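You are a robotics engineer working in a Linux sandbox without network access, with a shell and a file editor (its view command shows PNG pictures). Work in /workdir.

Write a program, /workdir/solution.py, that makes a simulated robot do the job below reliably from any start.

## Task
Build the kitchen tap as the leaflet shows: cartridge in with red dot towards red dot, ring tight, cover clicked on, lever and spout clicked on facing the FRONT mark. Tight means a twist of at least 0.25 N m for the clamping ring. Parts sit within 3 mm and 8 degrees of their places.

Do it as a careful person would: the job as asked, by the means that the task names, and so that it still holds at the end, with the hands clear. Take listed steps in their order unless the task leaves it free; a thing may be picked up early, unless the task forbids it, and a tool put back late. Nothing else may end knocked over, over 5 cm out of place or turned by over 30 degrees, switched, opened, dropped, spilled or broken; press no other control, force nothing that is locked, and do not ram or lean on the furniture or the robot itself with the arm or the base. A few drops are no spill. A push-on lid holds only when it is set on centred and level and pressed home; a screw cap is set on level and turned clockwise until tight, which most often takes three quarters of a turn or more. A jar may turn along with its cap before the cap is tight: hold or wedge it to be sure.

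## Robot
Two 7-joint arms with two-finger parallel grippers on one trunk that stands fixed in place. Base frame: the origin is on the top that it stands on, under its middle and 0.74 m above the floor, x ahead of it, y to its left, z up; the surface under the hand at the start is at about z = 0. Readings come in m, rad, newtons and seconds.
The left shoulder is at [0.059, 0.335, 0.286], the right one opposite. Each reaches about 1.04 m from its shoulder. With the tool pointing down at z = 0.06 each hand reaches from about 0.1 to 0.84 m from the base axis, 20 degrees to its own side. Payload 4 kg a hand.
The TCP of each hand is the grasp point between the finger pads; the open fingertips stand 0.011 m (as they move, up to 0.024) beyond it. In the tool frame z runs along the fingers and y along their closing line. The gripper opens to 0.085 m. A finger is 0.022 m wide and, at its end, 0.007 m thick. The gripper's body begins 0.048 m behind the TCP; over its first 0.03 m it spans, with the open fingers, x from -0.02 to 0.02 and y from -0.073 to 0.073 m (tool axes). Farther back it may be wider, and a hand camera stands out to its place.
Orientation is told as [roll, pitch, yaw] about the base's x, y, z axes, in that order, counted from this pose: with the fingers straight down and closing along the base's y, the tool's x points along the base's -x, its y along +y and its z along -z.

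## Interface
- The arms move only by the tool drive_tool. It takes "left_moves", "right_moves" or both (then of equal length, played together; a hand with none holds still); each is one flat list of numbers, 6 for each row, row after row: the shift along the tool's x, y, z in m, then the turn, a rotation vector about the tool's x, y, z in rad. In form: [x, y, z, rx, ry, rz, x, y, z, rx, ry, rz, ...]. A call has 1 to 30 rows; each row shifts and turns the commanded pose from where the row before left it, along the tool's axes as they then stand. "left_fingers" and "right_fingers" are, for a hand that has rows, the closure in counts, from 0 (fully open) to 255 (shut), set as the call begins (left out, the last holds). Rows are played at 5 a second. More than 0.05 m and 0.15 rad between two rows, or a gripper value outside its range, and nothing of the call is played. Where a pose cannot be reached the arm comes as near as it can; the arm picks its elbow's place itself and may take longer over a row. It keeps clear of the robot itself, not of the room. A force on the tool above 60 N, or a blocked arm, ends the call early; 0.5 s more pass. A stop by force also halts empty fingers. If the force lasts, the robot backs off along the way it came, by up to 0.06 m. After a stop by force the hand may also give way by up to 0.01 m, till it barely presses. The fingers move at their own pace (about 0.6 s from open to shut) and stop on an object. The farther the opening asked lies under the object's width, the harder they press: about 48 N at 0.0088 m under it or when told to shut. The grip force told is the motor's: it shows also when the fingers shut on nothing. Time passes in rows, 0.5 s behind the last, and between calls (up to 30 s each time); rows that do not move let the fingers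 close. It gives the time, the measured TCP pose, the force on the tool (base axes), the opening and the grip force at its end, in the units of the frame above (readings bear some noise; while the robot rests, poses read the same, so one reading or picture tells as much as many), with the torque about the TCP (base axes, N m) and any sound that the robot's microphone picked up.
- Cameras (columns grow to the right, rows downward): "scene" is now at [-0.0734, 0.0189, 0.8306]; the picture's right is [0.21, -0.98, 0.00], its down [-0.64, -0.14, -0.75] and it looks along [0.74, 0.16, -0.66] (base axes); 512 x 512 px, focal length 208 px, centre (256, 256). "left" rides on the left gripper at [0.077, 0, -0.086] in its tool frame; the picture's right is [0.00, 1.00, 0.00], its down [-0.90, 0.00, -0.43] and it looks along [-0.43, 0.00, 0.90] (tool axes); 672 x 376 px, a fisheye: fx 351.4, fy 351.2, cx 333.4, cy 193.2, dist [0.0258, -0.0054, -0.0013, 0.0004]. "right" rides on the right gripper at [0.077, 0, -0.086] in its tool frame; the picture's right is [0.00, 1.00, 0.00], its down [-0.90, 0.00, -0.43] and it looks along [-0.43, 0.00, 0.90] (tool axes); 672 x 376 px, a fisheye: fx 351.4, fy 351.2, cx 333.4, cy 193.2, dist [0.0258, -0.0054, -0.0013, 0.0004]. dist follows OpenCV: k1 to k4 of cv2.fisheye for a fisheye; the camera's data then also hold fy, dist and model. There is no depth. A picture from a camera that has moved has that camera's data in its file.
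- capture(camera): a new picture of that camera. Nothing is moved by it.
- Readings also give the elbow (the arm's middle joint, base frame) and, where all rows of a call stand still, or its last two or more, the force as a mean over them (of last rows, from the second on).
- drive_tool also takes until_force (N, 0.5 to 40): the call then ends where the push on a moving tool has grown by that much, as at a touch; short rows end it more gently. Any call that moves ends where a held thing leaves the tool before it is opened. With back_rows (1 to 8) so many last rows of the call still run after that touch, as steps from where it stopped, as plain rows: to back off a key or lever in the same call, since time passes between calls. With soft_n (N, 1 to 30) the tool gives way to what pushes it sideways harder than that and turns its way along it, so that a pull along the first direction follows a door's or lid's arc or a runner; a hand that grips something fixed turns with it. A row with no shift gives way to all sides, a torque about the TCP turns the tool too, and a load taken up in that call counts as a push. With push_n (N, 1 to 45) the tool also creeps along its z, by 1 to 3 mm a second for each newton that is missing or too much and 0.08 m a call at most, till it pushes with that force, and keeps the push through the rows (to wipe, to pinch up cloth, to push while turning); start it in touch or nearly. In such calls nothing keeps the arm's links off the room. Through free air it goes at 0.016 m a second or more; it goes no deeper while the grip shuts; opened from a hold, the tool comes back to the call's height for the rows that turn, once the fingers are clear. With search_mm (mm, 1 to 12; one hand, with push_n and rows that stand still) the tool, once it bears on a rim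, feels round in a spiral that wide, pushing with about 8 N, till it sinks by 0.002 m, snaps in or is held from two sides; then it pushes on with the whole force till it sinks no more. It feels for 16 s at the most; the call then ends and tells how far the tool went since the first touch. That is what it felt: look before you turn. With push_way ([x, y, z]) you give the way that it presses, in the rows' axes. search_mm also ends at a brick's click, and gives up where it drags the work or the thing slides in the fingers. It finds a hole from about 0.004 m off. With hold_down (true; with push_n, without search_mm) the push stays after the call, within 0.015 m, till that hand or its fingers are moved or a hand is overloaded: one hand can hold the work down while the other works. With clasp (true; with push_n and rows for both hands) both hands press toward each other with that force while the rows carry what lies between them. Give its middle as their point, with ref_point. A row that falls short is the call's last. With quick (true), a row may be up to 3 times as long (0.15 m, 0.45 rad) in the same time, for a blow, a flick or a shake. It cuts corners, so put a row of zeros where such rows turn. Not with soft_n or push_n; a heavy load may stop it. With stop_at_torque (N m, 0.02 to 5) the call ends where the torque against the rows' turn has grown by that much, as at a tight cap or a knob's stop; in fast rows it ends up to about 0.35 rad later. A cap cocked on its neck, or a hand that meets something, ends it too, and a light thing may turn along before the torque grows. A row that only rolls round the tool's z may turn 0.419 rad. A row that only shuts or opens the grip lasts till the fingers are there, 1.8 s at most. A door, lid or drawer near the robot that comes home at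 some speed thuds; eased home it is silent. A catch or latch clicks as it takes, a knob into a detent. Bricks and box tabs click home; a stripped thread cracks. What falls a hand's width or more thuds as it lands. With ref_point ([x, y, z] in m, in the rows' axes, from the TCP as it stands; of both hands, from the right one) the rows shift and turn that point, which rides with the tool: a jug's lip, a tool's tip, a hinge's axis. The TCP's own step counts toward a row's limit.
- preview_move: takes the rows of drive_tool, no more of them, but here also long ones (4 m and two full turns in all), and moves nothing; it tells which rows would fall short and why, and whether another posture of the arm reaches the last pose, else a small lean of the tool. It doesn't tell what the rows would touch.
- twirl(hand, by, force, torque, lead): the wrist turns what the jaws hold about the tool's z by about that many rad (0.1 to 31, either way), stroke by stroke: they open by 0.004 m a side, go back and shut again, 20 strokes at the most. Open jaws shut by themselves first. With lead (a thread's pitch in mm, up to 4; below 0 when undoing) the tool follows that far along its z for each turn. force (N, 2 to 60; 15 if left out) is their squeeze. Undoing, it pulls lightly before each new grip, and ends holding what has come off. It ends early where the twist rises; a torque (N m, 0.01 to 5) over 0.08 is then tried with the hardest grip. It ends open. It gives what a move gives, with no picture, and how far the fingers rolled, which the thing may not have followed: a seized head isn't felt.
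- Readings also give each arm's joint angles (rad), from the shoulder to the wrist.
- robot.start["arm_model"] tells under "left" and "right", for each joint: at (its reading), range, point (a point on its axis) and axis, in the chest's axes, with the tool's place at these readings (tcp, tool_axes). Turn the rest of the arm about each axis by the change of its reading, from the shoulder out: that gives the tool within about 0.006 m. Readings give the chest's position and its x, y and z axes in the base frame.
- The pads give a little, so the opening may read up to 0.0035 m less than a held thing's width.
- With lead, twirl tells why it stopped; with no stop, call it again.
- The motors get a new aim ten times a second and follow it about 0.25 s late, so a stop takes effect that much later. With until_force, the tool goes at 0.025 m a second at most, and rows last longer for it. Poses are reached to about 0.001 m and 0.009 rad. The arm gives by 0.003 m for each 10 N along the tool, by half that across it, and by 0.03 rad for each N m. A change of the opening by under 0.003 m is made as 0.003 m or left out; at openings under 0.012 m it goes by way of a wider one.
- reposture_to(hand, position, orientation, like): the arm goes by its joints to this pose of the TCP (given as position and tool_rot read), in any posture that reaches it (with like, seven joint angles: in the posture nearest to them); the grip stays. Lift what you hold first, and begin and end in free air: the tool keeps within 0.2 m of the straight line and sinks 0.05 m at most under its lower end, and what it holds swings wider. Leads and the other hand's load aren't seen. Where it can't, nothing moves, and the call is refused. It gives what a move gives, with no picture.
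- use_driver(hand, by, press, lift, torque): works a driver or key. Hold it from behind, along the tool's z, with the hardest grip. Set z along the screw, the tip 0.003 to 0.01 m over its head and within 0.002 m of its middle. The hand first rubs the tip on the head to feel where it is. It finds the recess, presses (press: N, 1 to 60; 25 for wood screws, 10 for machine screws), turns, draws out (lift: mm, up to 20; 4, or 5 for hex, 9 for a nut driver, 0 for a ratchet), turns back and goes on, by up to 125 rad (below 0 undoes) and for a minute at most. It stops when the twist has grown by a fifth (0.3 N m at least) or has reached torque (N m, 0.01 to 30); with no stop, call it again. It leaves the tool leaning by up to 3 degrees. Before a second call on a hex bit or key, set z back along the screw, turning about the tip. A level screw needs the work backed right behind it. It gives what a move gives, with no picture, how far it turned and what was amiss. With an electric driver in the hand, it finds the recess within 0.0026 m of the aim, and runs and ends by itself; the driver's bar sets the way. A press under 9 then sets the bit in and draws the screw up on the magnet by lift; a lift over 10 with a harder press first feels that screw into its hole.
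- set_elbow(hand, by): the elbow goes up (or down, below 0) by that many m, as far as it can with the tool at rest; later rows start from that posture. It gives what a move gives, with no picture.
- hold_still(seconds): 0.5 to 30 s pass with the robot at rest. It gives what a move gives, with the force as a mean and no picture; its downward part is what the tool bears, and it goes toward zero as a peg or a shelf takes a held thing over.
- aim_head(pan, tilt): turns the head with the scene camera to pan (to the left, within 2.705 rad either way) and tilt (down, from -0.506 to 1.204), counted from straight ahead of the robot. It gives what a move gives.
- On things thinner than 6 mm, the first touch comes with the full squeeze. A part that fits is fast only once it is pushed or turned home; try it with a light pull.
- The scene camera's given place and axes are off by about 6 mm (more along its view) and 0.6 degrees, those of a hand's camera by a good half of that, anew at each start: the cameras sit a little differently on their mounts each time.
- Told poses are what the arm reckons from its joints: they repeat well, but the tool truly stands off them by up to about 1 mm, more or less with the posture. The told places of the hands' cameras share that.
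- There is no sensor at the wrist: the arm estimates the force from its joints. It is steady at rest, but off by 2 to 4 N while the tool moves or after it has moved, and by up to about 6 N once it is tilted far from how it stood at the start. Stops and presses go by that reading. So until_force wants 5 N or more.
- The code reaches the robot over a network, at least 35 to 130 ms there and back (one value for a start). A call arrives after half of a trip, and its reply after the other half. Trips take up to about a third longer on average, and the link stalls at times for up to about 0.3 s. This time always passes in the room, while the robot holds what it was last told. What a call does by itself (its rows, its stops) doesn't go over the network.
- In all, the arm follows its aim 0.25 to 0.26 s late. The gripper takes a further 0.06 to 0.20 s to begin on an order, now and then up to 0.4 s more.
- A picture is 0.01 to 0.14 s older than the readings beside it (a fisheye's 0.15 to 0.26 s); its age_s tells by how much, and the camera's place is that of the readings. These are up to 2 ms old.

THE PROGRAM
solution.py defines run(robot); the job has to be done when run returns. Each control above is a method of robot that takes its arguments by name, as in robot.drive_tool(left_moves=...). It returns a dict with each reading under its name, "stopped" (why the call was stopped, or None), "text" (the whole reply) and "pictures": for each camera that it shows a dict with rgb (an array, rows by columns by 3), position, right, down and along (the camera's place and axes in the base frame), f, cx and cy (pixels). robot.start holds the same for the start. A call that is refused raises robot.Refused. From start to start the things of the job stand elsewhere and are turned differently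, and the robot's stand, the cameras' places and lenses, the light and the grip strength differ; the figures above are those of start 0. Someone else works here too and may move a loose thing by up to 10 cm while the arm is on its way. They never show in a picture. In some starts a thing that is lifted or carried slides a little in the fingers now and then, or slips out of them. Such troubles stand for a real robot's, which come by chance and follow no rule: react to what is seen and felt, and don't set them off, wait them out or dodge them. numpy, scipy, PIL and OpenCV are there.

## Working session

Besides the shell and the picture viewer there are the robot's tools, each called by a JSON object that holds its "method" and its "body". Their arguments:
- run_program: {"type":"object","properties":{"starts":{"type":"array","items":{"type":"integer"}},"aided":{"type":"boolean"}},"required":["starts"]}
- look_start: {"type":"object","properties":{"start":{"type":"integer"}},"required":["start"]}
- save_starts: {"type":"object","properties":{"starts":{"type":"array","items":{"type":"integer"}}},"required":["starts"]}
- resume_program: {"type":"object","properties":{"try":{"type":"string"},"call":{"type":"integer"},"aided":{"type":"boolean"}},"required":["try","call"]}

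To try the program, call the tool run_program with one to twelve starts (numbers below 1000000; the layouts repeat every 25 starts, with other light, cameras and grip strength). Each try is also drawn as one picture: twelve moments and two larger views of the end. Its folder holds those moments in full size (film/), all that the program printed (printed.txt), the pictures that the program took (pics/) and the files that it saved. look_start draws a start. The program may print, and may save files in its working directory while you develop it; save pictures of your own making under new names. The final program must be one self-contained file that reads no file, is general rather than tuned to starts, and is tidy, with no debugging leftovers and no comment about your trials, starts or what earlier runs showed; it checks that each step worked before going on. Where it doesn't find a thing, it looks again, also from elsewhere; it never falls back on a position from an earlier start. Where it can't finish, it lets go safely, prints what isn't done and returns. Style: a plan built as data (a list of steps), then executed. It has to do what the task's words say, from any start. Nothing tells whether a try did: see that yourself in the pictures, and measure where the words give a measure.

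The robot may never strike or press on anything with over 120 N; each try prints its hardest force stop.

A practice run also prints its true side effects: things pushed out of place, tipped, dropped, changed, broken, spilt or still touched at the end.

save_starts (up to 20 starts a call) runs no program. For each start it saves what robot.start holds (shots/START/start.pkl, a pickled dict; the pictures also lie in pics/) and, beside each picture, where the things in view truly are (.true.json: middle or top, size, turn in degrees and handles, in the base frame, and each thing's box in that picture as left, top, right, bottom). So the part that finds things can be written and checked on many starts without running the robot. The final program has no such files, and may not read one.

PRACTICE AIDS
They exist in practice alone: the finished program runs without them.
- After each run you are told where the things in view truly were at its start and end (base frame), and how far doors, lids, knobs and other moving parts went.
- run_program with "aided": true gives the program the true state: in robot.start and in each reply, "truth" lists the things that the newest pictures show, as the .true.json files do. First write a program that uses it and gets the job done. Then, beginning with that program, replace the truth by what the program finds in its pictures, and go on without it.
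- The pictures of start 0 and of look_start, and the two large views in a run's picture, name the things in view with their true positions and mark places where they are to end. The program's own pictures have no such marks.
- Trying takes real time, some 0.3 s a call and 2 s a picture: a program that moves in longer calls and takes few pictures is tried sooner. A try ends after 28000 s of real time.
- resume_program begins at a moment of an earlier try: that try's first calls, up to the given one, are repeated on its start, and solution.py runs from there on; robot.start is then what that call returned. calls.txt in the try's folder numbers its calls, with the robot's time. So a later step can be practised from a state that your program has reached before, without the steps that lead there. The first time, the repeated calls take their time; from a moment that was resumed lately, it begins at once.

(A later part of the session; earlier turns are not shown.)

```bash
cd /workdir/dev/src; cat 30_vision.py
```

```text
# ---------------------------------------------------------------------------- pictures

def ramp(values, low, high):
    return np.clip((values - low) / (high - low), 0, 1)


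def geometric_mean(weighted):
    values, weights = np.transpose(weighted)
    return np.exp(np.average(np.log(values), weights=weights))


def likeness(colour, rgb):
    """How much white-balanced pixels look like a named colour, from 0 to 1."""
    red, green, blue = np.moveaxis(np.log(rgb + 6), -1, 0)
    warm, ruddy = red - blue, red - green
    if colour == "blue":
        return ramp(-warm, 0.25, 0.6)
    if colour == "red":
        return ramp(ruddy, 0.4, 0.75) * ramp(green - blue, 0.45, 0.25)
    if colour == "brass":
        return ramp(green - blue, 0.35, 0.6)
    if colour == "teak":
        return ramp(ruddy, 0.13, 0.19) * ramp(green - blue, 0.45, 0.33)
    if colour == "label":
        return ramp(green, 4.5, 4.9) * ramp(ruddy, 0.2, 0.1)
    neutral = ramp(np.hypot(warm, ruddy), 0.32, 0.18)
    return neutral * ramp(green, 5.1, 4.8) if colour == "dark" else neutral


@dataclass
class Camera:
    """What has been learnt about a camera: its true seat on the mount and its colour cast."""
    mount: np.ndarray = field(default_factory=lambda: np.eye(4))
    balance: np.ndarray = field(default_factory=lambda: np.ones(3, np.float32))
    calibrated: bool = False


class View:
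    """One picture, with the camera's place and the robot's parts that block its sight."""

    def __init__(self, picture, camera, blinds):
        self.picture, self.camera, self.blinds = picture, camera, blinds
        left, _, right = np.linalg.svd(np.array([picture[k] for k in ("right", "down", "along")]).T)
        self.told = frame(picture["position"], left @ right)
        self.focal = np.array([picture["f"], picture.get("fy", picture["f"])])
        self.middle = np.array([picture["cx"], picture["cy"]])
        self.lens = picture.get("dist")
        self.image = cv2.GaussianBlur(np.asarray(picture["rgb"], np.float32), (0, 0), 0.6)
        self.size = np.array(self.image.shape[1::-1])

    @property
    def pose(self):
        return self.told @ self.camera.mount

    @property
    def eye(self):
        return self.pose[:3, 3]

    def bulge(self, angle):
        return np.polyval([*self.lens[::-1], 1], angle ** 2)

    def project(self, points):
        local = carry(inverse(self.pose), points)
        if self.lens is None:
            scale = 1 / np.maximum(local[..., 2], 1e-6)
        else:
            out = np.hypot(local[..., 0], local[..., 1]) + 1e-12
            angle = np.arctan2(out, local[..., 2])
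            scale = angle * self.bulge(angle) / out
        return local[..., :2] * scale[..., None] * self.focal + self.middle

    def on_level(self, pixels, height):
        """Where the rays of fisheye pixels meet a level plane."""
        flat = (pixels - self.middle) / self.focal
        angle = out = np.linalg.norm(flat, axis=-1, keepdims=True)
        for _ in range(4):
            angle = out / self.bulge(angle)
        rays = np.c_[unit(flat) * np.sin(angle), np.cos(angle)] @ self.pose[:3, :3].T
        return self.eye + rays * (height - self.eye[2]) / rays[:, 2:]

    def sample(self, pixels):
        maps = pixels.reshape(len(pixels), -1, 2).astype(np.float32)
        rgb = cv2.remap(self.image, maps, None, cv2.INTER_LINEAR, borderMode=cv2.BORDER_REPLICATE)
        return rgb.reshape(*pixels.shape[:-1], 3) * self.camera.balance

    def colours(self, points):
        return self.sample(self.project(points))

    def sees(self, points, bodies=()):
        pixels = self.project(points)
        seen = ((pixels > 4) & (pixels < self.size - 5)).all(-1)
        for body in (*bodies, *self.blinds):
            seen[seen] = ~body.hides(points[seen], self.eye)
        return seen

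    def pixel_size(self, point):
        return np.linalg.norm(point - self.eye) / self.focal[0]

    def trace(self, lines, reach):
        """Finds the picture's edge beside each outline point.

        Gives the pixels' direction across the outline, how far off the edge lies, and how
        clear it is from 0 to 1.
        """
        pixels = self.project(lines[:, :3])
        along = unit(self.project(lines[:, :3] + 1e-4 * lines[:, 3:]) - pixels)
        across = along[:, ::-1] * (1, -1)
        steps = np.arange(-reach - 1, reach + 1.1, 0.5)
        strip = self.sample(pixels[:, None, None] + across[:, None, None] * steps[:, None, None]
                            + along[:, None, None] * np.array([[-1.5], [0], [1.5]]))
        profile = strip.mean(2)
        slope = np.linalg.norm(profile[:, 2:] - profile[:, :-2], axis=-1)
        askew = np.linalg.norm(strip[:, 2:-2, 2] - strip[:, 2:-2, 0], axis=-1) / 3
        before, here, after = slope[:, :-2], slope[:, 1:-1], slope[:, 2:]
        clear = (here >= before) * (here > after) * here ** 2 / (here ** 2 + 4 * askew ** 2 + 16)
        merit = clear * here ** 0.3 * np.exp(-(steps[2:-2] / reach) ** 2)
        best = np.arange(len(lines)), merit.argmax(1)
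        finer = (after - before)[best] / np.maximum((2 * here - before - after)[best], 1e-3) / 4
        return across, steps[2:-2][best[1]] + np.clip(finer, -0.25, 0.25), clear[best]


def level_grid(centre, count, cell, height):
    steps = np.arange(-count, count + 1) * cell
    return grid(centre[0] + steps, centre[1] + steps, [height]).reshape(len(steps), -1, 3)


class Sight:
    """Pictures of one place, and the known bodies that stand in them."""

    def __init__(self, views, known=()):
        self.views, self.known = views, known
        self.explained = {}

    def shows(self, view, points, body=None):
        """Which points a view sees past the known bodies and past the body that they lie on."""
        seen = view.sees(points, [body] if body else [])
        seen[seen] = view.sees(points[seen] + 3 * MM * unit(view.eye - points[seen]), self.known)
        return seen

    def outline(self, view, body, spacing=3):
        lines = body.outline(view.eye, spacing * view.pixel_size(body.middle))
        return lines[self.shows(view, lines[:, :3], body)]

    def explains(self, view, points):
        """Which points fall on the outline of a known body."""
        if view not in self.explained:
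            mask = np.zeros(view.size, np.uint8)
            for body in self.known:
                mask[tuple(np.rint(view.project(self.outline(view, body, 2)[:, :3])).astype(int).T)] = 1
            self.explained[view] = cv2.dilate(mask, None) > 0
        return self.explained[view][tuple(np.rint(view.project(points)).astype(int).T)]

    def fit(self, body, give, pivot=None, reaches=(7, 5, 3, 2, 1.5)):
        """Moves a body until its outline lies on the pictures' edges.

        give says how readily it shifts along and turns about the axes of the pivot's frame.
        """
        pivot = shift(body.middle) if pivot is None else pivot
        give = np.multiply(give, [MM] * 3 + [DEG] * 3)
        nudges = 1e-5 * np.vstack([0 * X, pivot[:3, :3].T])[:, None]
        moved, placed = np.zeros(6), body
        for reach in reaches:
            slopes, offsets, weights = [], [], []
            for view in self.views:
                lines = self.outline(view, placed)
                if len(lines) < 5:
                    continue
                across, offset, clear = view.trace(lines, reach)
                pixels = view.project(lines[:, :3] + nudges)
                pull = ((pixels[1:] - pixels[0]) * across).sum(-1).T / 1e-5
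                arm = carry(inverse(pivot), lines[:, :3]) - moved[:3]
                slopes.append(np.c_[pull, np.cross(arm, pull)] * give)
                offsets.append(offset)
                weights.append(clear)
            if not slopes:
                break
            slope, offset, weight = np.vstack(slopes), np.hstack(offsets), np.hstack(weights)
            step = np.zeros(6)
            for scale in (1.0, 0.5, 0.35, 0.3, 0.3):
                trusted = slope.T * weight / reach / (1 + ((offset - slope @ step) / (scale * reach)) ** 2)
                step = np.linalg.solve(trusted @ slope + np.eye(6), trusted @ offset - moved / give)
            step *= give
            moved = twist(frame(moved[:3] + step[:3], turn(step[3:]) @ turn(moved[3:])))
            placed = body.at(pivot @ untwist(moved) @ inverse(pivot) @ body.pose)
        return placed

    def edge_support(self, body):
        """How well the pictures' edges, in every direction, bear a body out; from 0 to 1."""
        groups = [(0.1, 0.1)]
        for view in self.views:
            lines = self.outline(view, body)
            lines = lines[~self.explains(view, lines[:, :3])]
            if len(lines):
                across, offset, clear = view.trace(lines, 2)
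                directions = np.rint(bearing(across.T) / np.pi * 4) % 4
                for direction in range(4):
                    marks = (clear * np.exp(-(offset / 1.1) ** 2))[directions == direction]
                    groups.append(((marks.sum() + 0.5) / (len(marks) + 5), len(marks) ** 0.5))
        return geometric_mean(groups)

    def support(self, body):
        """The edges' support, lessened for each of the body's colours that does not show."""
        shades = {}
        for view in self.views:
            for colour, points in body.patches(6 * view.pixel_size(body.middle)):
                points = points[self.shows(view, points, body)]
                if len(points):
                    shades.setdefault(colour, []).extend(likeness(colour, view.colours(points)))
        return self.edge_support(body) * geometric_mean([(1, 10)] + [
            (0.3 + 0.7 * ramp(np.mean(marks), 0.1, 0.5), min(len(marks), 30)) for marks in shades.values()])

    def best_fit(self, bodies, give, pivot=None):
        return max((self.fit(body, give, pivot) for body in bodies), key=self.support)


class Field:
    """Level slices through pictures of a square of the table, to sweep shapes across."""

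    DIRECTIONS = 8
    SLICE = 4 * MM

    def __init__(self, sight, centre, half, cell):
        self.sight, self.centre, self.cell = sight, centre, cell
        self.count = int(half / cell)
        self.slices, self.charts = {}, {}

    def slice(self, level):
        """For each view: its colours on a level, their gradients' moments and where it sees."""
        if level not in self.slices:
            points = level_grid(self.centre, self.count, self.cell, level * self.SLICE)
            self.slices[level] = []
            for view in self.sight.views:
                rgb = view.colours(points)
                dx, dy = np.gradient(cv2.GaussianBlur(rgb, (0, 0), 0.6), axis=(0, 1))
                moments = cv2.GaussianBlur(np.dstack([(dx * dx).sum(-1), 2 * (dx * dy).sum(-1),
                                                      (dy * dy).sum(-1)]), (0, 0), 0.9)
                coarse = points[::4, ::4]
                seen = self.sight.shows(view, coarse.reshape(-1, 3)).reshape(coarse.shape[:2])
                seen = cv2.erode(cv2.resize(seen.astype(np.float32), rgb.shape[:2]), None)
                self.slices[level].append((rgb, moments, seen))
        return self.slices[level]

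    def chart(self, level, feature):
        """How strongly a colour, or an edge of a numbered direction, shows on a level."""
        def respond(rgb, moments):
            if isinstance(feature, str):
                return 0.6 * likeness(feature, rgb)
            cos, sin = np.cos(feature * np.pi / self.DIRECTIONS), np.sin(feature * np.pi / self.DIRECTIONS)
            across = np.maximum(moments @ np.float32([sin * sin, -cos * sin, cos * cos]), 0)
            along = np.maximum(moments @ np.float32([cos * cos, cos * sin, sin * sin]), 0)
            return cv2.GaussianBlur(across / (across + 5 * along + 60), (0, 0), 0.6)

        if (level, feature) not in self.charts:
            shown = sum(respond(rgb, moments) * seen for rgb, moments, seen in self.slice(level))
            seen = sum(seen for _, _, seen in self.slice(level))
            self.charts[level, feature] = np.float32(shown / (seen + 0.5))
        return self.charts[level, feature]

    def score(self, points, features):
        """The mean response at the points, for every shift of them across the field."""
        size = 2 * self.count + 1
        total = np.zeros((size, size), np.float32)
        cells = np.rint(points / (self.cell, self.cell, self.SLICE)).astype(int).tolist()
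        for (i, j, level), feature in zip(cells, features):
            total[max(0, -i):size - max(0, i), max(0, -j):size - max(0, j)] += self.chart(
                level, feature)[max(0, i):size - max(0, -i), max(0, j):size - max(0, -j)]
        return total / len(points)

    def sweep(self, shape, rest, floors, is_round, keep):
        """The likeliest places, with their scores, of a shape that lies in one way on a floor."""
        skin = shape.at(rest).skin(0.004)
        middle = (skin.min(0) + skin.max(0)) / 2
        body = shape.at(shift(-middle[:2], -skin[:, 2].min()) @ rest)
        radius = np.linalg.norm(skin[:, :2] - middle[:2], axis=1).max()
        sky = np.array([0.3, 0.2, 10])
        lines = body.outline(sky, self.cell)
        lines = lines[~body.hides(lines[:, :3], sky) & (np.abs(lines[:, 5]) < 0.5)]
        lines = lines[::len(lines) // 70 + 1]
        patches = [(colour, points[~body.hides(points, sky)]) for colour, points in body.patches(self.cell)]
        shades = [(colour, point) for colour, points in patches for point in points]
        shades = shades[::len(shades) // 35 + 1]
        points = np.vstack([lines[:, :3]] + [point for _, point in shades])
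        peaks = []
        yaws = [0] if is_round else spread(0, 2 * np.pi, 2.2 * self.cell / radius)
        for floor, yaw in itertools.product(floors, yaws):
            bins = np.rint((np.arctan2(lines[:, 4], lines[:, 3]) + yaw) / np.pi * self.DIRECTIONS)
            features = (bins.astype(int) % self.DIRECTIONS).tolist() + [colour for colour, _ in shades]
            total = self.score(carry(shift(0, 0, floor) @ turn(Z, yaw), points), features)
            for _ in range(keep):
                _, best, _, (j, i) = cv2.minMaxLoc(total)
                cv2.circle(total, (j, i), int(radius / 2 / self.cell), 0, -1)
                place = self.centre[:2] + (np.array([i, j]) - self.count) * self.cell
                peaks.append((best, shift(place, floor) @ turn(Z, yaw)))
        found = []
        for best, pose in sorted(peaks, key=lambda peak: -peak[0]):
            if all(distance > radius / 2 or angle > 1
                   for distance, angle in (apart(pose, other) for _, other in found)):
                found.append((best, pose))
            if len(found) == keep:
                break
        return [(best, shape.at(pose @ body.pose)) for best, pose in found]


def balance_colours(views, stone):
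    """Takes a camera's colour cast from the slab's grey stone."""
    camera = views[0].camera
    points = carry(stone.pose, grid(spread(-0.09, 0.09, 0.004), spread(-0.05, 0.06, 0.004), [SLAB_TOP]))
    colours = np.vstack([view.colours(points)[view.sees(points, [stone])] for view in views])
    if len(colours):
        grey = np.median(colours, axis=0) / camera.balance
        camera.balance = np.float32(grey.mean() / grey * STONE_TINT)


def calibrate(views, stone):
    """Finds a hand camera's true seat from the slab's speckles; tells whether the pictures agreed."""
    camera, sift = views[0].camera, cv2.SIFT_create(contrastThreshold=0.02)
    cell, count = 0.5 * MM, 260
    points = level_grid(stone.pose[:3, 3], count, cell, SLAB_TOP)
    on_top = (np.abs(carry(stone.back, points)[..., :2]) < (0.098, 0.068)).all(-1)
    marks = []
    for view in views:
        grey = np.uint8(np.minimum(view.colours(points).mean(-1), 255))
        keys, looks = sift.detectAndCompute(grey, np.uint8(on_top))
        if len(keys) < 20:
            continue
        cells = np.array([key.pt[::-1] for key in keys]) - 0.25
        places = points[0, 0] + np.c_[cells * cell, np.zeros(len(cells))]
        seen = view.sees(places + 2 * MM * Z, [stone])
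        if seen.sum() >= 20:
            marks.append((view, places[seen], looks[seen]))
    pairs = []
    for (one, here, one_looks), (other, there, other_looks) in itertools.combinations(marks, 2):
        matches = [(best.queryIdx, best.trainIdx)
                   for best, second in cv2.BFMatcher().knnMatch(one_looks, other_looks, k=2)
                   if best.distance < 0.75 * second.distance
                   and np.linalg.norm(here[best.queryIdx] - there[best.trainIdx]) < 0.015]
        if len(matches) >= 8:
            first, second = np.transpose(matches)
            pairs.append((one, one.project(here[first]), other, other.project(there[second])))
    if len(pairs) < len(views):
        return False
    doubt = np.r_[[4 * MM] * 3, [0.5 * DEG] * 3, MM]

    def misfit(errors):
        camera.mount = untwist(errors[:6] * doubt[:6])
        height = SLAB_TOP + errors[6] * doubt[6]
        gaps = [(one.on_level(here, height) - other.on_level(there, height))[:, :2].ravel()
                / np.sqrt(len(here) / 20 + 1) for one, here, other, there in pairs]
        return np.r_[np.hstack(gaps) / (0.5 * MM), errors / 2]

    errors = least_squares(misfit, np.zeros(7), loss="soft_l1").x
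    errors = least_squares(misfit, errors, loss="cauchy").x
    agreed = np.median(np.abs(misfit(errors))) < 0.5
    if not agreed:
        camera.mount = np.eye(4)
    return agreed
```

```bash
cd /workdir/dev/src; cat 40_motion.py
```

```text
# ---------------------------------------------------------------------------- arms and hands

TOOL_DOWN = turn(Y, np.pi)
LINK_RADIUS = 0.055
FULL_GAP = 0.085
ALOFT = shift(0.52, 0, 0.42) @ turn(Z, np.pi) @ TOOL_DOWN
TABLE = Body(Box((-600, 1400), (-1000, 1000), (-50, 0)))
TRUNK = Body(Pipe(60, [(0, 0, 0), (-80, 0, 850)]))


def zyz_angles(turns, flipped):
    """The angles about z, y and z that make each turn; flipped picks the other of the two sets."""
    angles = np.c_[np.arctan2(turns[:, 1, 2], turns[:, 0, 2]),
                   np.arccos(np.clip(turns[:, 2, 2], -1, 1)),
                   np.arctan2(turns[:, 2, 1], -turns[:, 2, 0])]
    other = (angles * (1, -1, 1) + (2 * np.pi, np.pi, 2 * np.pi)) % (2 * np.pi) - np.pi
    return np.where(flipped, other, angles)


class Arm:
    """Where joint angles put an arm, and which joint angles reach a pose."""

    CHOICES = grid(np.arange(-80, 81, 10) * DEG, (0, 1), (0, 1))
    JOINT_ROOM = np.array([0.25, 0.15, 0.25, 0.07, 0.25, 0.12, 0.3])

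    def __init__(self, start, side):
        model = start["arm_model"][side]
        chest = frame(start["chest position"], np.transpose(start["chest axes"]))
        self.read_at = np.array(model["at"])
        self.points = carry(chest, model["point"])
        self.axes = unit(model["axis"] @ chest[:3, :3].T)
        self.tool = chest @ frame(model["tcp"], np.transpose(model["tool_axes"]))
        self.low, self.high = np.transpose(model["range"])
        (self.upright,), (links,) = self.forward(np.zeros((1, 7)))
        self.shoulder = links[0]
        self.lengths = np.diff(np.r_[links[:, 2], self.upright[2, 3]])
        nudged = self.forward(np.eye(7) * 0.1)[0]
        self.signs = np.sign([twist(pose @ inverse(self.upright))[3:].sum() for pose in nudged])
        self.roll_sign = np.sign(self.axes[6] @ self.tool[:3, 2])
        self.outward = np.sign(self.shoulder[1])

    def forward(self, joints):
        """The tool's pose and the places of shoulder, elbow and wrist for rows of angles."""
        pose, places = np.eye(4), []
        for point, axis, angles in zip(self.points, self.axes, (joints - self.read_at).T):
            step = np.tile(np.eye(4), (len(joints), 1, 1))
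            step[:, :3, :3] = Rotation.from_rotvec(np.outer(angles, axis)).as_matrix()
            step[:, :3, 3] = point - step[:, :3, :3] @ point
            pose = pose @ step
            places.append((pose @ np.r_[point, 1])[:, :3])
        return pose @ self.tool, np.stack(places[1::2], 1)

    def solutions(self, pose):
        """Joint angles for every swivel of the elbow and every branch; NaN where they don't do."""
        upper, lower, hand = self.lengths
        swivel, flip_shoulder, flip_wrist = self.CHOICES.T[..., None]
        line = np.tile(pose[:3, 3] - hand * pose[:3, 2] - self.shoulder, (len(swivel), 1))
        for _ in range(3):
            squared = (line ** 2).sum(1, keepdims=True)
            bend = np.arccos(np.clip((squared - upper ** 2 - lower ** 2) / (2 * upper * lower), -1, 1))
            rise = np.arctan2(lower * np.sin(bend), upper + lower * np.cos(bend))
            left = unit(np.cross(Z, line))
            out = np.cross(unit(line), left) * np.cos(swivel) + left * np.sin(swivel)
            along, hinge = unit(line) * np.cos(rise) + out * np.sin(rise), np.cross(out, unit(line))
            upper_arm = np.stack([np.cross(hinge, along), hinge, along], -1)
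            forearm = upper_arm @ Rotation.from_rotvec(bend * Y).as_matrix()
            wrist = forearm.transpose(0, 2, 1) @ pose[:3, :3] @ self.upright[:3, :3].T
            joints = self.signs * np.c_[zyz_angles(upper_arm, flip_shoulder), bend,
                                        zyz_angles(wrist, flip_wrist)]
            miss = pose[:3, 3] - self.forward(joints)[0][:, :3, 3]
            line = line + miss
        usable = ((joints > self.low + self.JOINT_ROOM) & (joints < self.high - self.JOINT_ROOM)
                  & (np.linalg.norm(miss, axis=1, keepdims=True) < 0.008))
        return np.where(usable.all(1, keepdims=True), joints, np.nan)

    def postures(self, poses):
        """Ways to pass through nearby poses in one posture, with how awkward each is."""
        joints = np.array([self.solutions(pose) for pose in poses])
        room = np.minimum(joints - self.low, self.high - joints)[..., ::2]
        awkward = (np.exp(-room / 0.35).sum(-1) * 3
                   + 2 * np.exp(-(joints[..., [1, 5]] / 0.35) ** 2).sum(-1)
                   + 4 * np.exp(-joints[..., 3] / 0.4)).max(0)
        awkward += (self.CHOICES[:, 0] * self.outward - 0.25) ** 2
        usable = np.isfinite(awkward) & (np.abs(np.diff(joints, axis=0)) < 1.7).all((0, 2))
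        return joints[:, usable], awkward[usable]

    def stages(self, first, last):
        """Joint angles to halt at, so that the tool never strays far from a straight line."""
        places = self.forward(np.linspace(first, last, 15))[0][:, :3, 3]
        line = Pipe(0, (places[[0, -1]] + [[0], [1e-6]]) / MM)
        if line.distance(places).max() < 0.16 and places[:, 2].min() > places[[0, -1], 2].min() - 0.035:
            return [last]
        return self.stages(first, (first + last) / 2) + self.stages((first + last) / 2, last)

    def link_points(self, joints):
        shoulder, elbow, wrist = np.moveaxis(self.forward(joints)[1], 1, 0)
        return np.stack([shoulder + (elbow - shoulder) * part for part in (0.5, 0.65, 0.8)]
                        + [elbow + (wrist - elbow) * part for part in np.linspace(0, 1, 7)], 1)


def clearance(points, bodies, within=0.03):
    """The least distance of each set of points from the bodies, up to a limit."""
    return np.min([np.full(points.shape[:-2], within)]
                  + [body.nearness(points, within).min(-1) for body in bodies], axis=0)


def along_poses(poses, points):
    poses = np.asarray(poses)
    return points @ poses[:, :3, :3].transpose(0, 2, 1) + poses[:, None, :3, 3]


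@functools.lru_cache(64)
def finger_points(gap, step):
    body = gripper(gap)
    return np.vstack([body.skin(step)] + [box.corners() for box in body.solids])


def has_room(poses, gaps, obstacles):
    """Whether the hand, at each of the openings, touches nothing at any of the poses."""
    if clearance(along_poses(poses, WRIST.skin(0.012)), obstacles, 0.01).min() < 0.007:
        return False
    return all(clearance(along_poses(poses, finger_points(gap, step)), obstacles, 0.003).min() > MM
               for step in (0.03, 0.005) for gap in gaps)


def between(first, last, count):
    step = twist(inverse(first) @ last)
    return [first @ untwist(step * part) for part in np.linspace(0, 1, count + 1)[1:]]


class Unreachable(Setback):
    """A move could not be begun."""


class Missing(Setback):
    """A thorough search has failed."""


class Slip(Setback):
    """A part has left the fingers."""

    def __init__(self, part, body):
        super().__init__(f"the {part.name} slipped out of the fingers")
        self.part, self.body = part, body


class Link:
    """The robot, its newest readings and the snaps that it has heard."""

    def __init__(self, robot):
        self.robot, self.readings, self.snaps = robot, robot.start, 0

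    def call(self, control, **arguments):
        try:
            self.readings = getattr(self.robot, control)(**arguments)
        except self.robot.Refused as refusal:
            raise Unreachable(f"{control} was refused: {refusal}") from None
        self.snaps += any("heard" in line and ("snap" in line or "click" in line)
                          for line in self.readings["text"].splitlines())
        return self.readings

    def picture(self, camera):
        return self.robot.capture(camera=camera)["pictures"][camera]


@dataclass
class Load:
    """A part in a hand, with its pose in the tool's frame."""
    part: Part
    hold: np.ndarray
    width: float

    @property
    def grip(self):
        return Grip(inverse(self.hold), self.width)


class Hand:
    def __init__(self, link, side):
        self.link, self.side = link, side
        self.arm = Arm(link.readings, side)
        self.camera = Camera()
        self.load = None
        self.lens = inverse(self.pose) @ View(link.readings["pictures"][side], self.camera, ()).told

    def reading(self, name):
        return np.array(self.link.readings[f"{self.side}_{name}"], float)

    @property
    def pose(self):
        axes = Rotation.from_euler("xyz", self.reading("tool_rot")).as_matrix()
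        return frame(self.reading("position"), axes) @ TOOL_DOWN

    @property
    def joints(self):
        return self.reading("joint angles")

    @property
    def gap(self):
        return float(np.clip(self.reading("finger_gap"), 0, FULL_GAP))

    @property
    def push(self):
        """How hard the tool bears down."""
        return self.reading("ft_force")[2]

    @property
    def pads(self):
        """The frame of the tool, moved out to where the fingers bear on its load."""
        return self.pose @ shift(0, 0, finger_reach(self.gap) - 5 * MM)

    def bodies(self):
        """The arm, the gripper and the wrist."""
        links = self.arm.forward(self.joints[None])[1][0] / MM
        gap = self.load.width + 2 * MM if self.load else self.gap
        return [Body(Pipe(LINK_RADIUS / MM, [links[0] * (1, 1, 0), *links])),
                gripper(gap).at(self.pose), WRIST.at(self.pose)]

    @property
    def held(self):
        """What it holds, where that now is."""
        return self.load.part.shape.at(self.pose @ self.load.hold)

    def do(self, control, **arguments):
        """Runs a control and makes sure that the load is still there. Tells why it was stopped."""
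        stopped = self.link.call(control, **arguments)["stopped"]
        if self.load and self.gap < 0.6 * self.load.width - 2 * MM:
            lost, self.load = Slip(self.load.part, self.held), None
            raise lost
        return stopped

    def drive(self, rows, **options):
        moves = {f"{self.side}_moves": [float(number) for number in np.ravel(rows)]}
        return self.do("drive_tool", **moves, **options)

    def slide(self, pose, step=0.02, **options):
        """Moves straight to a pose. Tells why it was stopped, if it was."""
        distance, angle = apart(self.pose, pose)
        poses = [self.pose, *between(self.pose, pose, int(max(distance / step, angle / 0.1)) + 1)]
        rows = [twist(inverse(first) @ second) for first, second in zip(poses, poses[1:])]
        for first in range(0, len(rows), 30):
            stopped = self.drive(rows[first:first + 30], **options)
            if stopped:
                return stopped
        return None

    def settle(self, seconds=0.7):
        self.do("hold_still", seconds=seconds)

    def rise(self, height):
        self.slide(shift(0, 0, height) @ self.pose)

    def bear_down(self, force, seconds=1, **options):
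        """Pushes straight down. The push stays until the next move takes it back."""
        way = (-Z @ self.pose[:3, :3]).tolist()
        self.drive(np.zeros((int(5 * seconds), 6)), push_n=force, push_way=way, **options)

    def line_up(self, pose):
        """Goes to a nearby pose in free air as exactly as the readings allow."""
        for _ in range(4):
            self.settle(0.5)
            distance, angle = apart(self.pose, pose)
            if distance < 0.15 * MM and angle < 0.2 * DEG:
                return
            self.slide(pose)

    def roll_to(self, angle):
        """Rolls the tool about its own axis till the wrist's last joint stands at an angle."""
        roll = (angle - self.joints[6]) * self.arm.roll_sign
        count = int(abs(roll) / 0.3) + 1
        self.drive([np.r_[0, 0, 0, roll / count * Z]] * count)

    def fingers(self, gap):
        counts = int(round(255 * (1 - np.clip(gap / FULL_GAP, 0, 1))))
        self.drive(np.zeros(6), **{f"{self.side}_fingers": counts})

    def reposture(self, pose, joints):
        angles = Rotation.from_matrix((pose @ TOOL_DOWN)[:3, :3]).as_euler("xyz")
        stopped = self.do("reposture_to", hand=self.side, position=pose[:3, 3].tolist(),
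                          orientation=angles.tolist(), like=joints.tolist())
        if stopped or apart(self.pose, pose)[0] > 0.01:
            raise Setback(f"the {self.side} hand was stopped on its way ({stopped})")

    def vantage(self, target, distance, lean, azimuth):
        """The tool's pose from which its camera looks at a point."""
        out = (turn(Z, azimuth) @ turn(Y, lean))[:3, 2]
        right = -turn(Z, azimuth)[:3, 1]
        axes = np.c_[right, np.cross(right, out), -out]
        return frame(target + out * distance, axes) @ turn(X, -6 * DEG) @ inverse(self.lens)

    def postures(self, poses, obstacles):
        """Joint angles at the first pose from which all poses are reached, by rising cost."""
        joints, awkward = self.arm.postures(poses)
        if not len(awkward):
            return []
        links = np.hstack([self.arm.link_points(each) for each in joints])
        free = clearance(links, obstacles, 0.1) > LINK_RADIUS + 0.025
        cost = awkward + np.abs(joints[0] - self.joints) @ (0.4, 0.4, 0.4, 0.2, 0.3, 0.3, 0.1)
        return [(cost[index], joints[0, index]) for index in np.argsort(cost) if free[index]]

    def hull(self):
        """Points all over the hand and what it holds, in the tool's frame."""
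        points = [finger_points(self.gap, 0.015), WRIST.skin(0.03)]
        if self.load:
            points.append(self.load.part.shape.at(self.load.hold).skin(0.01))
        return np.vstack(points)

    def leg_is_clear(self, first, last, obstacles):
        joints = np.linspace(first, last, int(np.abs(last - first).max() / 0.06) + 5)
        links = clearance(self.arm.link_points(joints), obstacles, LINK_RADIUS + 0.02)
        if links.min() < min(links[0], links[-1]) - 0.005:
            return False
        poses = self.arm.forward(joints)[0]
        gone, left = (np.linalg.norm(poses[:, :3, 3] - poses[end, :3, 3], axis=1) for end in (0, -1))
        room = clearance(along_poses(poses, self.hull()), obstacles, 0.03)
        wanted = np.minimum(0.028, np.minimum(room[0] + 0.1 * gone, room[-1] + 0.1 * left) - 0.003)
        return (room > wanted).all()

    def routes(self, poses, obstacles):
        """Clear ways to the first pose, each a list of joint angles; low and direct ones first."""
        def nearest(pose, joints):
            options = self.arm.solutions(pose)
            change = np.nan_to_num(np.abs(options - joints).sum(1), nan=np.inf)
            return [options[change.argmin()]] if change.min() < 3 else []

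        def raised(pose, joints, height):
            rise = height - pose[2, 3]
            return nearest(shift(0, 0, rise) @ pose, joints) if rise > 0.02 else []

        def candidates():
            postures = [joints for _, joints in self.postures(poses, obstacles)]
            for choice in (postures[:1], postures[1:16:3]):
                for height, joints in itertools.product((0, 0.17, 0.23, 0.3, 0.38), choice):
                    yield raised(self.pose, self.joints, height) + raised(poses[0], joints, height) + [joints]
            for joints, (_, aloft) in itertools.product(postures[:4:3], self.postures([ALOFT], obstacles)[:9:2]):
                yield raised(self.pose, self.joints, 0.38) + [aloft] + raised(poses[0], joints, 0.38) + [joints]

        is_clear = functools.cache(lambda first, last: self.leg_is_clear(
            np.array(first), np.array(last), obstacles))
        for route in dict.fromkeys(tuple(map(tuple, [self.joints, *route])) for route in candidates()):
            legs = list(zip(route, route[1:]))
            if all(is_clear(*leg) for leg in legs):
                yield [stage for leg in legs for stage in self.arm.stages(*np.array(leg))]

    def reach(self, options, obstacles):
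        """Goes to the first pose of the easiest option, and tells which that was, or None.

        An option is a cost and the poses that the hand has to be able to go on to.
        """
        ranked = sorted((cost + posture[0], index) for index, (cost, poses) in enumerate(options)
                        for posture in self.postures(poses, obstacles)[:1])
        for _, index in ranked[:8]:
            for route in itertools.islice(self.routes(options[index][1], obstacles), 4):
                try:
                    for joints in route[:-1]:
                        self.reposture(self.arm.forward(joints[None])[0][0], joints)
                    self.reposture(options[index][1][0], route[-1])
                    return index
                except Unreachable:
                    continue
        return None
```

```bash
cd /workdir/dev/src; cat 50_bench.py 60_lookout.py
```

```text
# ---------------------------------------------------------------------------- the bench

# How readily a fit shifts (mm) and turns (degrees) a body along and about x, y and z.
FLAT_GIVE = (10, 10, 1, 0.2, 0.2, 5)
LOOSE_GIVE = (4, 4, 4, 8, 8, 10)
SPIN_GIVE = (1, 1, 1, 2, 2, 15)
CLOSE_GIVE = (1, 1, 0.4, 0.5, 0.5, 1)
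SLAB_GIVE = (1, 1, 1, 0.1, 0.1, 0.2)
GRIP_GIVE = (1, 0.3, 0.2, 0.2, 0.2, 0.5)
SLIDE_GIVE = (0.5, 0.3, 2, 0.2, 0.2, 0.5)
PIVOT_GIVE = (3, 0.3, 3, 0.5, 6, 1.5)

# The support from which a thing is worth a closer look, and from which it counts as seen.
LIKELY, SURE = 0.17, 0.26


class Bench:
    """What stands where on the table, as last seen."""

    def __init__(self):
        self.places = {}
        self.fitted = []
        self.unexplored = []

    def seat(self, part):
        return self.places[slab] @ part.seat

    def body(self, thing):
        return thing.shape.at(self.seat(thing) if thing in self.fitted else self.places[thing])

    def things(self, *without):
        return [thing for thing in self.places if thing not in without]

    def sight(self, views, *without, more=()):
        return Sight(views, [*map(self.body, self.things(*without)), *more])

    def obstacles(self, *without):
        return [TABLE, *self.unexplored] + [
            thing.room.at(self.places[thing]) if thing.room else self.body(thing)
            for thing in self.things(*without)]

    def offset(self, part, pose):
        """How far a pose of a part is from its seat: sideways, in height and in angle."""
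        mouth = shift(0, 0, part.entry)
        off = inverse(self.seat(part) @ mouth) @ pose @ mouth
        angle = tilt(off) if part.is_round else apart(off, np.eye(4))[1]
        return np.linalg.norm(off[:2, 3]), off[2, 3], angle

    def has_entered(self, part, pose):
        aside, height, angle = self.offset(part, pose)
        return aside < 3 * MM and height < part.loose + 2.5 * MM and angle < 7 * DEG

    def could_lie(self, thing, body):
        """Whether a body would rest on something where it is, and not stick in it."""
        skin = body.skin(0.004 if thing in PARTS else 0.02)
        others = [TABLE, *map(self.body, self.things(thing))]
        room = np.min([other.nearness(skin, 0.01) for other in others], axis=0)
        printed = leaflet in self.things(thing) and np.mean(
            leaflet.room.at(self.places[leaflet]).distance(skin) < 0) > 0.15
        return room.min() < 5 * MM and np.mean(room < -3 * MM) < 0.1 and not printed

    def candidates(self, thing, views, centre, half, cell=2.5 * MM, leaning=False):
        """Where in a square a thing may be, with the support for each place; the best first."""
        sight = self.sight(views, thing)
        slices = Field(sight, centre, half, cell)
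        ups = thing.leaning_ups if leaning else thing.ups
        peaks = [peak for up in ups for peak in slices.sweep(
            thing.shape, resting(up), thing.floors, thing.is_round and abs(up[2]) == 1, 2 if leaning else 5)]
        seeds = [seed for _, seed in sorted(peaks, key=lambda peak: -peak[0])[:30]]
        seeds += [thing.shape.at(pose) for pose in self.usual_poses(thing)
                  if np.abs(pose[:2, 3] - centre[:2]).max() < half]
        give, spin_give = (LOOSE_GIVE, SPIN_GIVE) if thing in PARTS else (FLAT_GIVE, FLAT_GIVE)
        bodies = [sight.fit(seed, give) for seed in seeds]
        rated = [(sight.support(body), body) for body in bodies if self.could_lie(thing, body)]
        kept = []
        for support, body in sorted(rated, key=lambda pair: -pair[0]):
            if support > LIKELY / 2 and all(np.linalg.norm(body.middle - other.middle) > 0.02
                                            for _, other in kept):
                body = sight.best_fit([body.at(body.pose @ turn(Z, angle))
                                       for angle in around(thing.spins)], spin_give)
                kept.append((sight.support(body), body))
        return sorted([pair for pair in kept if pair[0] > LIKELY], key=lambda pair: -pair[0])

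    def usual_poses(self, thing):
        poses = [self.places[thing]] if thing in self.places else []
        if thing in PARTS:
            poses += [self.seat(thing) @ shift(0, 0, part * thing.entry) for part in (0, 0.5, 1)]
            if thing.holder is not None:
                poses.append(self.places[thing.board] @ thing.holder)
        return poses

    def note(self, thing, views, centre, half, cell=2.5 * MM):
        """Notes a thing at its likeliest place in the pictures. Tells whether it has one."""
        found = self.candidates(thing, views, centre, half, cell)
        if found:
            self.places[thing] = found[0][1].pose
        return bool(found)

    def refresh(self, views, centre):
        """Follows whatever near a point is no longer where it was."""
        for thing in self.things(leaflet, *self.fitted):
            body, sight = self.body(thing), self.sight(views, thing)
            if (np.linalg.norm(body.middle - centre) < 0.22
                    and sight.support(sight.fit(body, CLOSE_GIVE)) < SURE):
                self.note(thing, views, body.middle, 0.15)

    def search_spots(self, part, first):
        """Points around which to look for a part, in order."""
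        spots = [first] + [self.body(thing).middle for thing in (part.board, slab, *BOARDS)]
        spots += [first + 0.2 * way for way in level_ways(6)]
        kept = []
        for spot in spots:
            if all(np.linalg.norm(spot[:2] - other[:2]) > 0.08 for other in kept):
                kept.append(np.r_[spot[:2], 0.02])
        return kept

    def free_spots(self, part, near):
        """Places on the boards with room around them; near and roomy ones first."""
        on_board = grid(spread(-0.07, 0.07, 0.028), spread(-0.1, 0.1, 0.028), [BOARD_TOP])
        spots = np.vstack([carry(self.places[board], on_board) for board in BOARDS])
        others = [fixture.at(self.places[board]) for board, fixture in zip(BOARDS, (RAILS, PEGS))]
        others += [self.body(thing) for thing in self.things(part, *BOARDS)]
        room = clearance(spots[:, None] + 0.01 * Z, others, 0.07)
        order = np.argsort(np.linalg.norm(spots - near, axis=1) - 4 * room)
        return spots[order][room[order] > 0.03]


# ---------------------------------------------------------------------------- looking

HEAD_AIMS = [(0, 0.85), (0, 1.1), (0.5, 0.85), (-0.5, 0.85), (0, 0.6)]
PARK_HEIGHT = 0.42
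UNSEEN = Body(Box((150, 1400), (-1000, 1000), (-50, 300)))

# Standpoints of a hand's camera: its distance, its lean and its azimuth (in degrees, from the
# way that the arm reaches), and how far aside of the target it aims.
SLAB_VIEWS = [(0.27, 15, -130, 0.03, 0), (0.23, 40, -75, 0, 0.04), (0.21, 20, -20, -0.03, 0),
              (0.24, 42, 30, 0, -0.04), (0.21, 22, 80, 0.02, 0.02), (0.25, 35, 130, 0, 0)]
WIDE_VIEWS = [(0.34, 18, azimuth, 0, 0) for azimuth in (110, 0, -110)]
CLOSE_VIEWS = [(0.16, 35, azimuth, 0, 0) for azimuth in (-70, 70)]


class Lookout:
    """Works with one hand at a time and keeps the bench up to date."""

    def __init__(self, robot):
        self.link = Link(robot)
        self.hands = [Hand(self.link, side) for side in ("left", "right")]
        self.hand = None
        self.bench = Bench()

    @property
    def other(self):
        return next(hand for hand in self.hands if hand is not self.hand)

    def obstacles(self, *without):
        other = self.other
        load = [other.held] if other.load else []
        return [*self.bench.obstacles(*without), TRUNK, *other.bodies(), *load]

    def hands_for(self, point):
        """Both hands, the handier for a point first."""
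        return sorted(self.hands, key=lambda hand: np.linalg.norm(point - hand.arm.shoulder)
                      - 0.1 * (hand is self.hand))

    def park(self):
        """Takes the hand at work out to its own side, above everything."""
        if self.hand is None:
            return
        side = self.hand.arm.outward
        options = [(0, [shift(0.36, 0.48 * side, PARK_HEIGHT) @ turn(Z, yaw * side * DEG) @ TOOL_DOWN])
                   for yaw in (-90, -45, -135)]
        if self.hand.reach(options, self.obstacles()) is None:
            raise Setback(f"the {self.hand.side} hand finds no way aside")
        self.hand = None

    def use(self, hand):
        if self.hand is not hand:
            self.park()
            self.hand = hand
        if not hand.camera.calibrated:
            self.learn_camera()

    def look(self):
        hand = self.hand
        hand.settle()
        return View(self.link.picture(hand.side), hand.camera, hand.bodies()[:2] + self.other.bodies())

    def view_from(self, target, distance, lean, azimuth):
        """A picture of a point from a standpoint or from near it, or None."""
        hand, obstacles, options = self.hand, self.obstacles(), []
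        if hand.gap < FULL_GAP - 2 * MM:
            hand.fingers(FULL_GAP)
        for turned, farther in itertools.product((0, 20, -20, 40, -40, 65, -65), (0, 0.04, 0.1)):
            pose = hand.vantage(target, distance + farther, lean, azimuth + turned * DEG)
            if clearance(carry(pose, hand.hull()), obstacles) > 0.025:
                options.append((abs(turned) / 10 + farther * 60, [pose]))
        return None if hand.reach(options, obstacles) is None else self.look()

    def views(self, target, standpoints, margin=0):
        outward = bearing(target - self.hand.arm.shoulder)
        views = [self.view_from(target + (*aside, 0), distance + margin, lean * DEG, outward + azimuth * DEG)
                 for distance, lean, azimuth, *aside in standpoints]
        views = [view for view in views if view]
        if len(views) < 2:
            raise Unreachable("the hand finds no standpoints to look from")
        return views

    def side_view(self):
        """A picture of the held part by the other hand, along the closing line, or None."""
        worker, helper = self.hand, self.other
        target, closing = worker.held.middle, worker.pose[:3, 1]
        ways = sorted((closing, -closing), key=(target - helper.arm.shoulder).dot)
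        self.hand = helper
        try:
            views = (self.view_from(target, 0.26, 55 * DEG, bearing(way)) for way in ways)
            view = next(filter(None, views), None) if helper.camera.calibrated else None
            self.park()
        finally:
            self.hand = worker
        return view

    def learn_camera(self):
        """Calibrates the hand's camera on the slab, and then places the slab exactly."""
        bench, views = self.bench, []
        for margin in (0, 0.03):
            centre = bench.body(slab).middle
            views += self.views(centre, SLAB_VIEWS, margin)
            balance_colours(views, bench.body(slab))
            calibrate(views, bench.body(slab))
            if bench.note(slab, views[:3], centre, 0.14, 4 * MM) and calibrate(views, bench.body(slab)):
                bench.places[slab] = bench.sight(views, slab).fit(bench.body(slab), FLAT_GIVE).pose
                balance_colours(views, bench.body(slab))
                self.hand.camera.calibrated = True
                return
        raise Setback(f"the {self.hand.side} camera could not be calibrated")

    def overview(self):
        """Finds the leaflet and the slab with the head's camera; gives the boards' poses."""
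        bench, camera, ahead = self.bench, Camera(), np.array([0.45, 0, 0])
        bench.places, bench.unexplored = {}, [UNSEEN]
        for hand in self.hands:
            hand.rise(PARK_HEIGHT - hand.pose[2, 3])
        for self.hand in self.hands:
            self.park()
        bench.unexplored = []
        for pan, tilt_down in HEAD_AIMS:
            self.link.call("aim_head", pan=pan, tilt=tilt_down)
            self.hands[0].settle()
            arms = [body for hand in self.hands for body in hand.bodies()]
            views = [View(self.link.picture("scene"), camera, arms)]
            if all(thing in bench.places or bench.note(thing, views, ahead, 0.7, 6 * MM)
                   for thing in (leaflet, slab)):
                balance_colours(views, bench.body(slab))
                found = bench.candidates(any_board, views, bench.body(slab).middle, 0.55, 6 * MM)
                boards = [body.pose for _, body in found]
                others = [pose for pose in boards if apart(pose, boards[0])[0] > 0.18]
                if others:
                    return [boards[0], others[0]]
        raise Setback("the slab, the boards and the leaflet were not all found")

    def take_stock(self):
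        """Finds the slab, tells the boards apart and notes where the parts lie."""
        bench, surveys = self.bench, []
        boards = sorted(self.overview(), key=lambda pose: -pose[1, 3])
        rough = bench.body(slab).middle
        bench.unexplored = [BOARD_ROOM.at(pose) for pose in boards]
        for pose in boards:
            views = self.survey(pose[:3, 3])
            found = bench.candidates(any_board, views, pose[:3, 3], 0.2, 4 * MM)
            if not found:
                raise Setback("a board is not where it seemed to be")
            pose = found[0][1].pose
            surveys.append((bench.sight(views).support(PEGS.at(pose)), pose, views))
        surveys.sort(key=lambda survey: survey[0])
        bench.places.update({board: pose for board, (_, pose, _) in zip(BOARDS, surveys)})
        bench.places[leaflet] = shift(bench.body(slab).middle - rough) @ bench.places[leaflet]
        bench.unexplored = []
        for part in PARTS:
            _, pose, views = surveys[BOARDS.index(part.board)]
            if not bench.note(part, views, pose[:3, 3], 0.24) and part.holder is not None:
                bench.places[part] = pose @ part.holder

    def survey(self, centre):
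        self.use(self.hands_for(centre)[0])
        return self.views(centre, WIDE_VIEWS)

    def examine(self, part, guess):
        """Looks closely where a part is thought to be, and notes it if it is seen there."""
        bench = self.bench
        self.use(self.hands_for(guess.middle)[0])
        size = np.linalg.norm(guess.skin(0.01) - guess.middle, axis=1).max()
        views = self.views(guess.middle, CLOSE_VIEWS, size)
        if apart(guess.pose, bench.seat(part))[0] < 0.05:
            bench.places[slab] = bench.sight(views, slab).fit(bench.body(slab), SLAB_GIVE).pose
        bench.places[part] = guess.pose
        for support, body in bench.candidates(part, views, guess.middle, size + 0.04)[:1]:
            if support > SURE and np.linalg.norm(body.middle - guess.middle) < 0.03:
                bench.places[part] = body.pose
                return True
        del bench.places[part]
        return False

    def find(self, part, near=None):
        """Notes exactly how a part lies. If it isn't where it was, it is searched for."""
        bench = self.bench
        if part in bench.places:
            guess = bench.body(part)
            near = guess.middle
            if self.examine(part, guess):
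                return
        for centre in bench.search_spots(part, bench.body(part.board).middle if near is None else near):
            try:
                views = self.survey(centre)
                bench.refresh(views, centre)
                for _, guess in bench.candidates(part, views, centre, 0.24)[:2]:
                    bench.places[part] = guess.pose
                    if self.examine(part, guess):
                        return
            except Unreachable:
                continue
        raise Missing(f"the {part.name} is nowhere to be seen")
```

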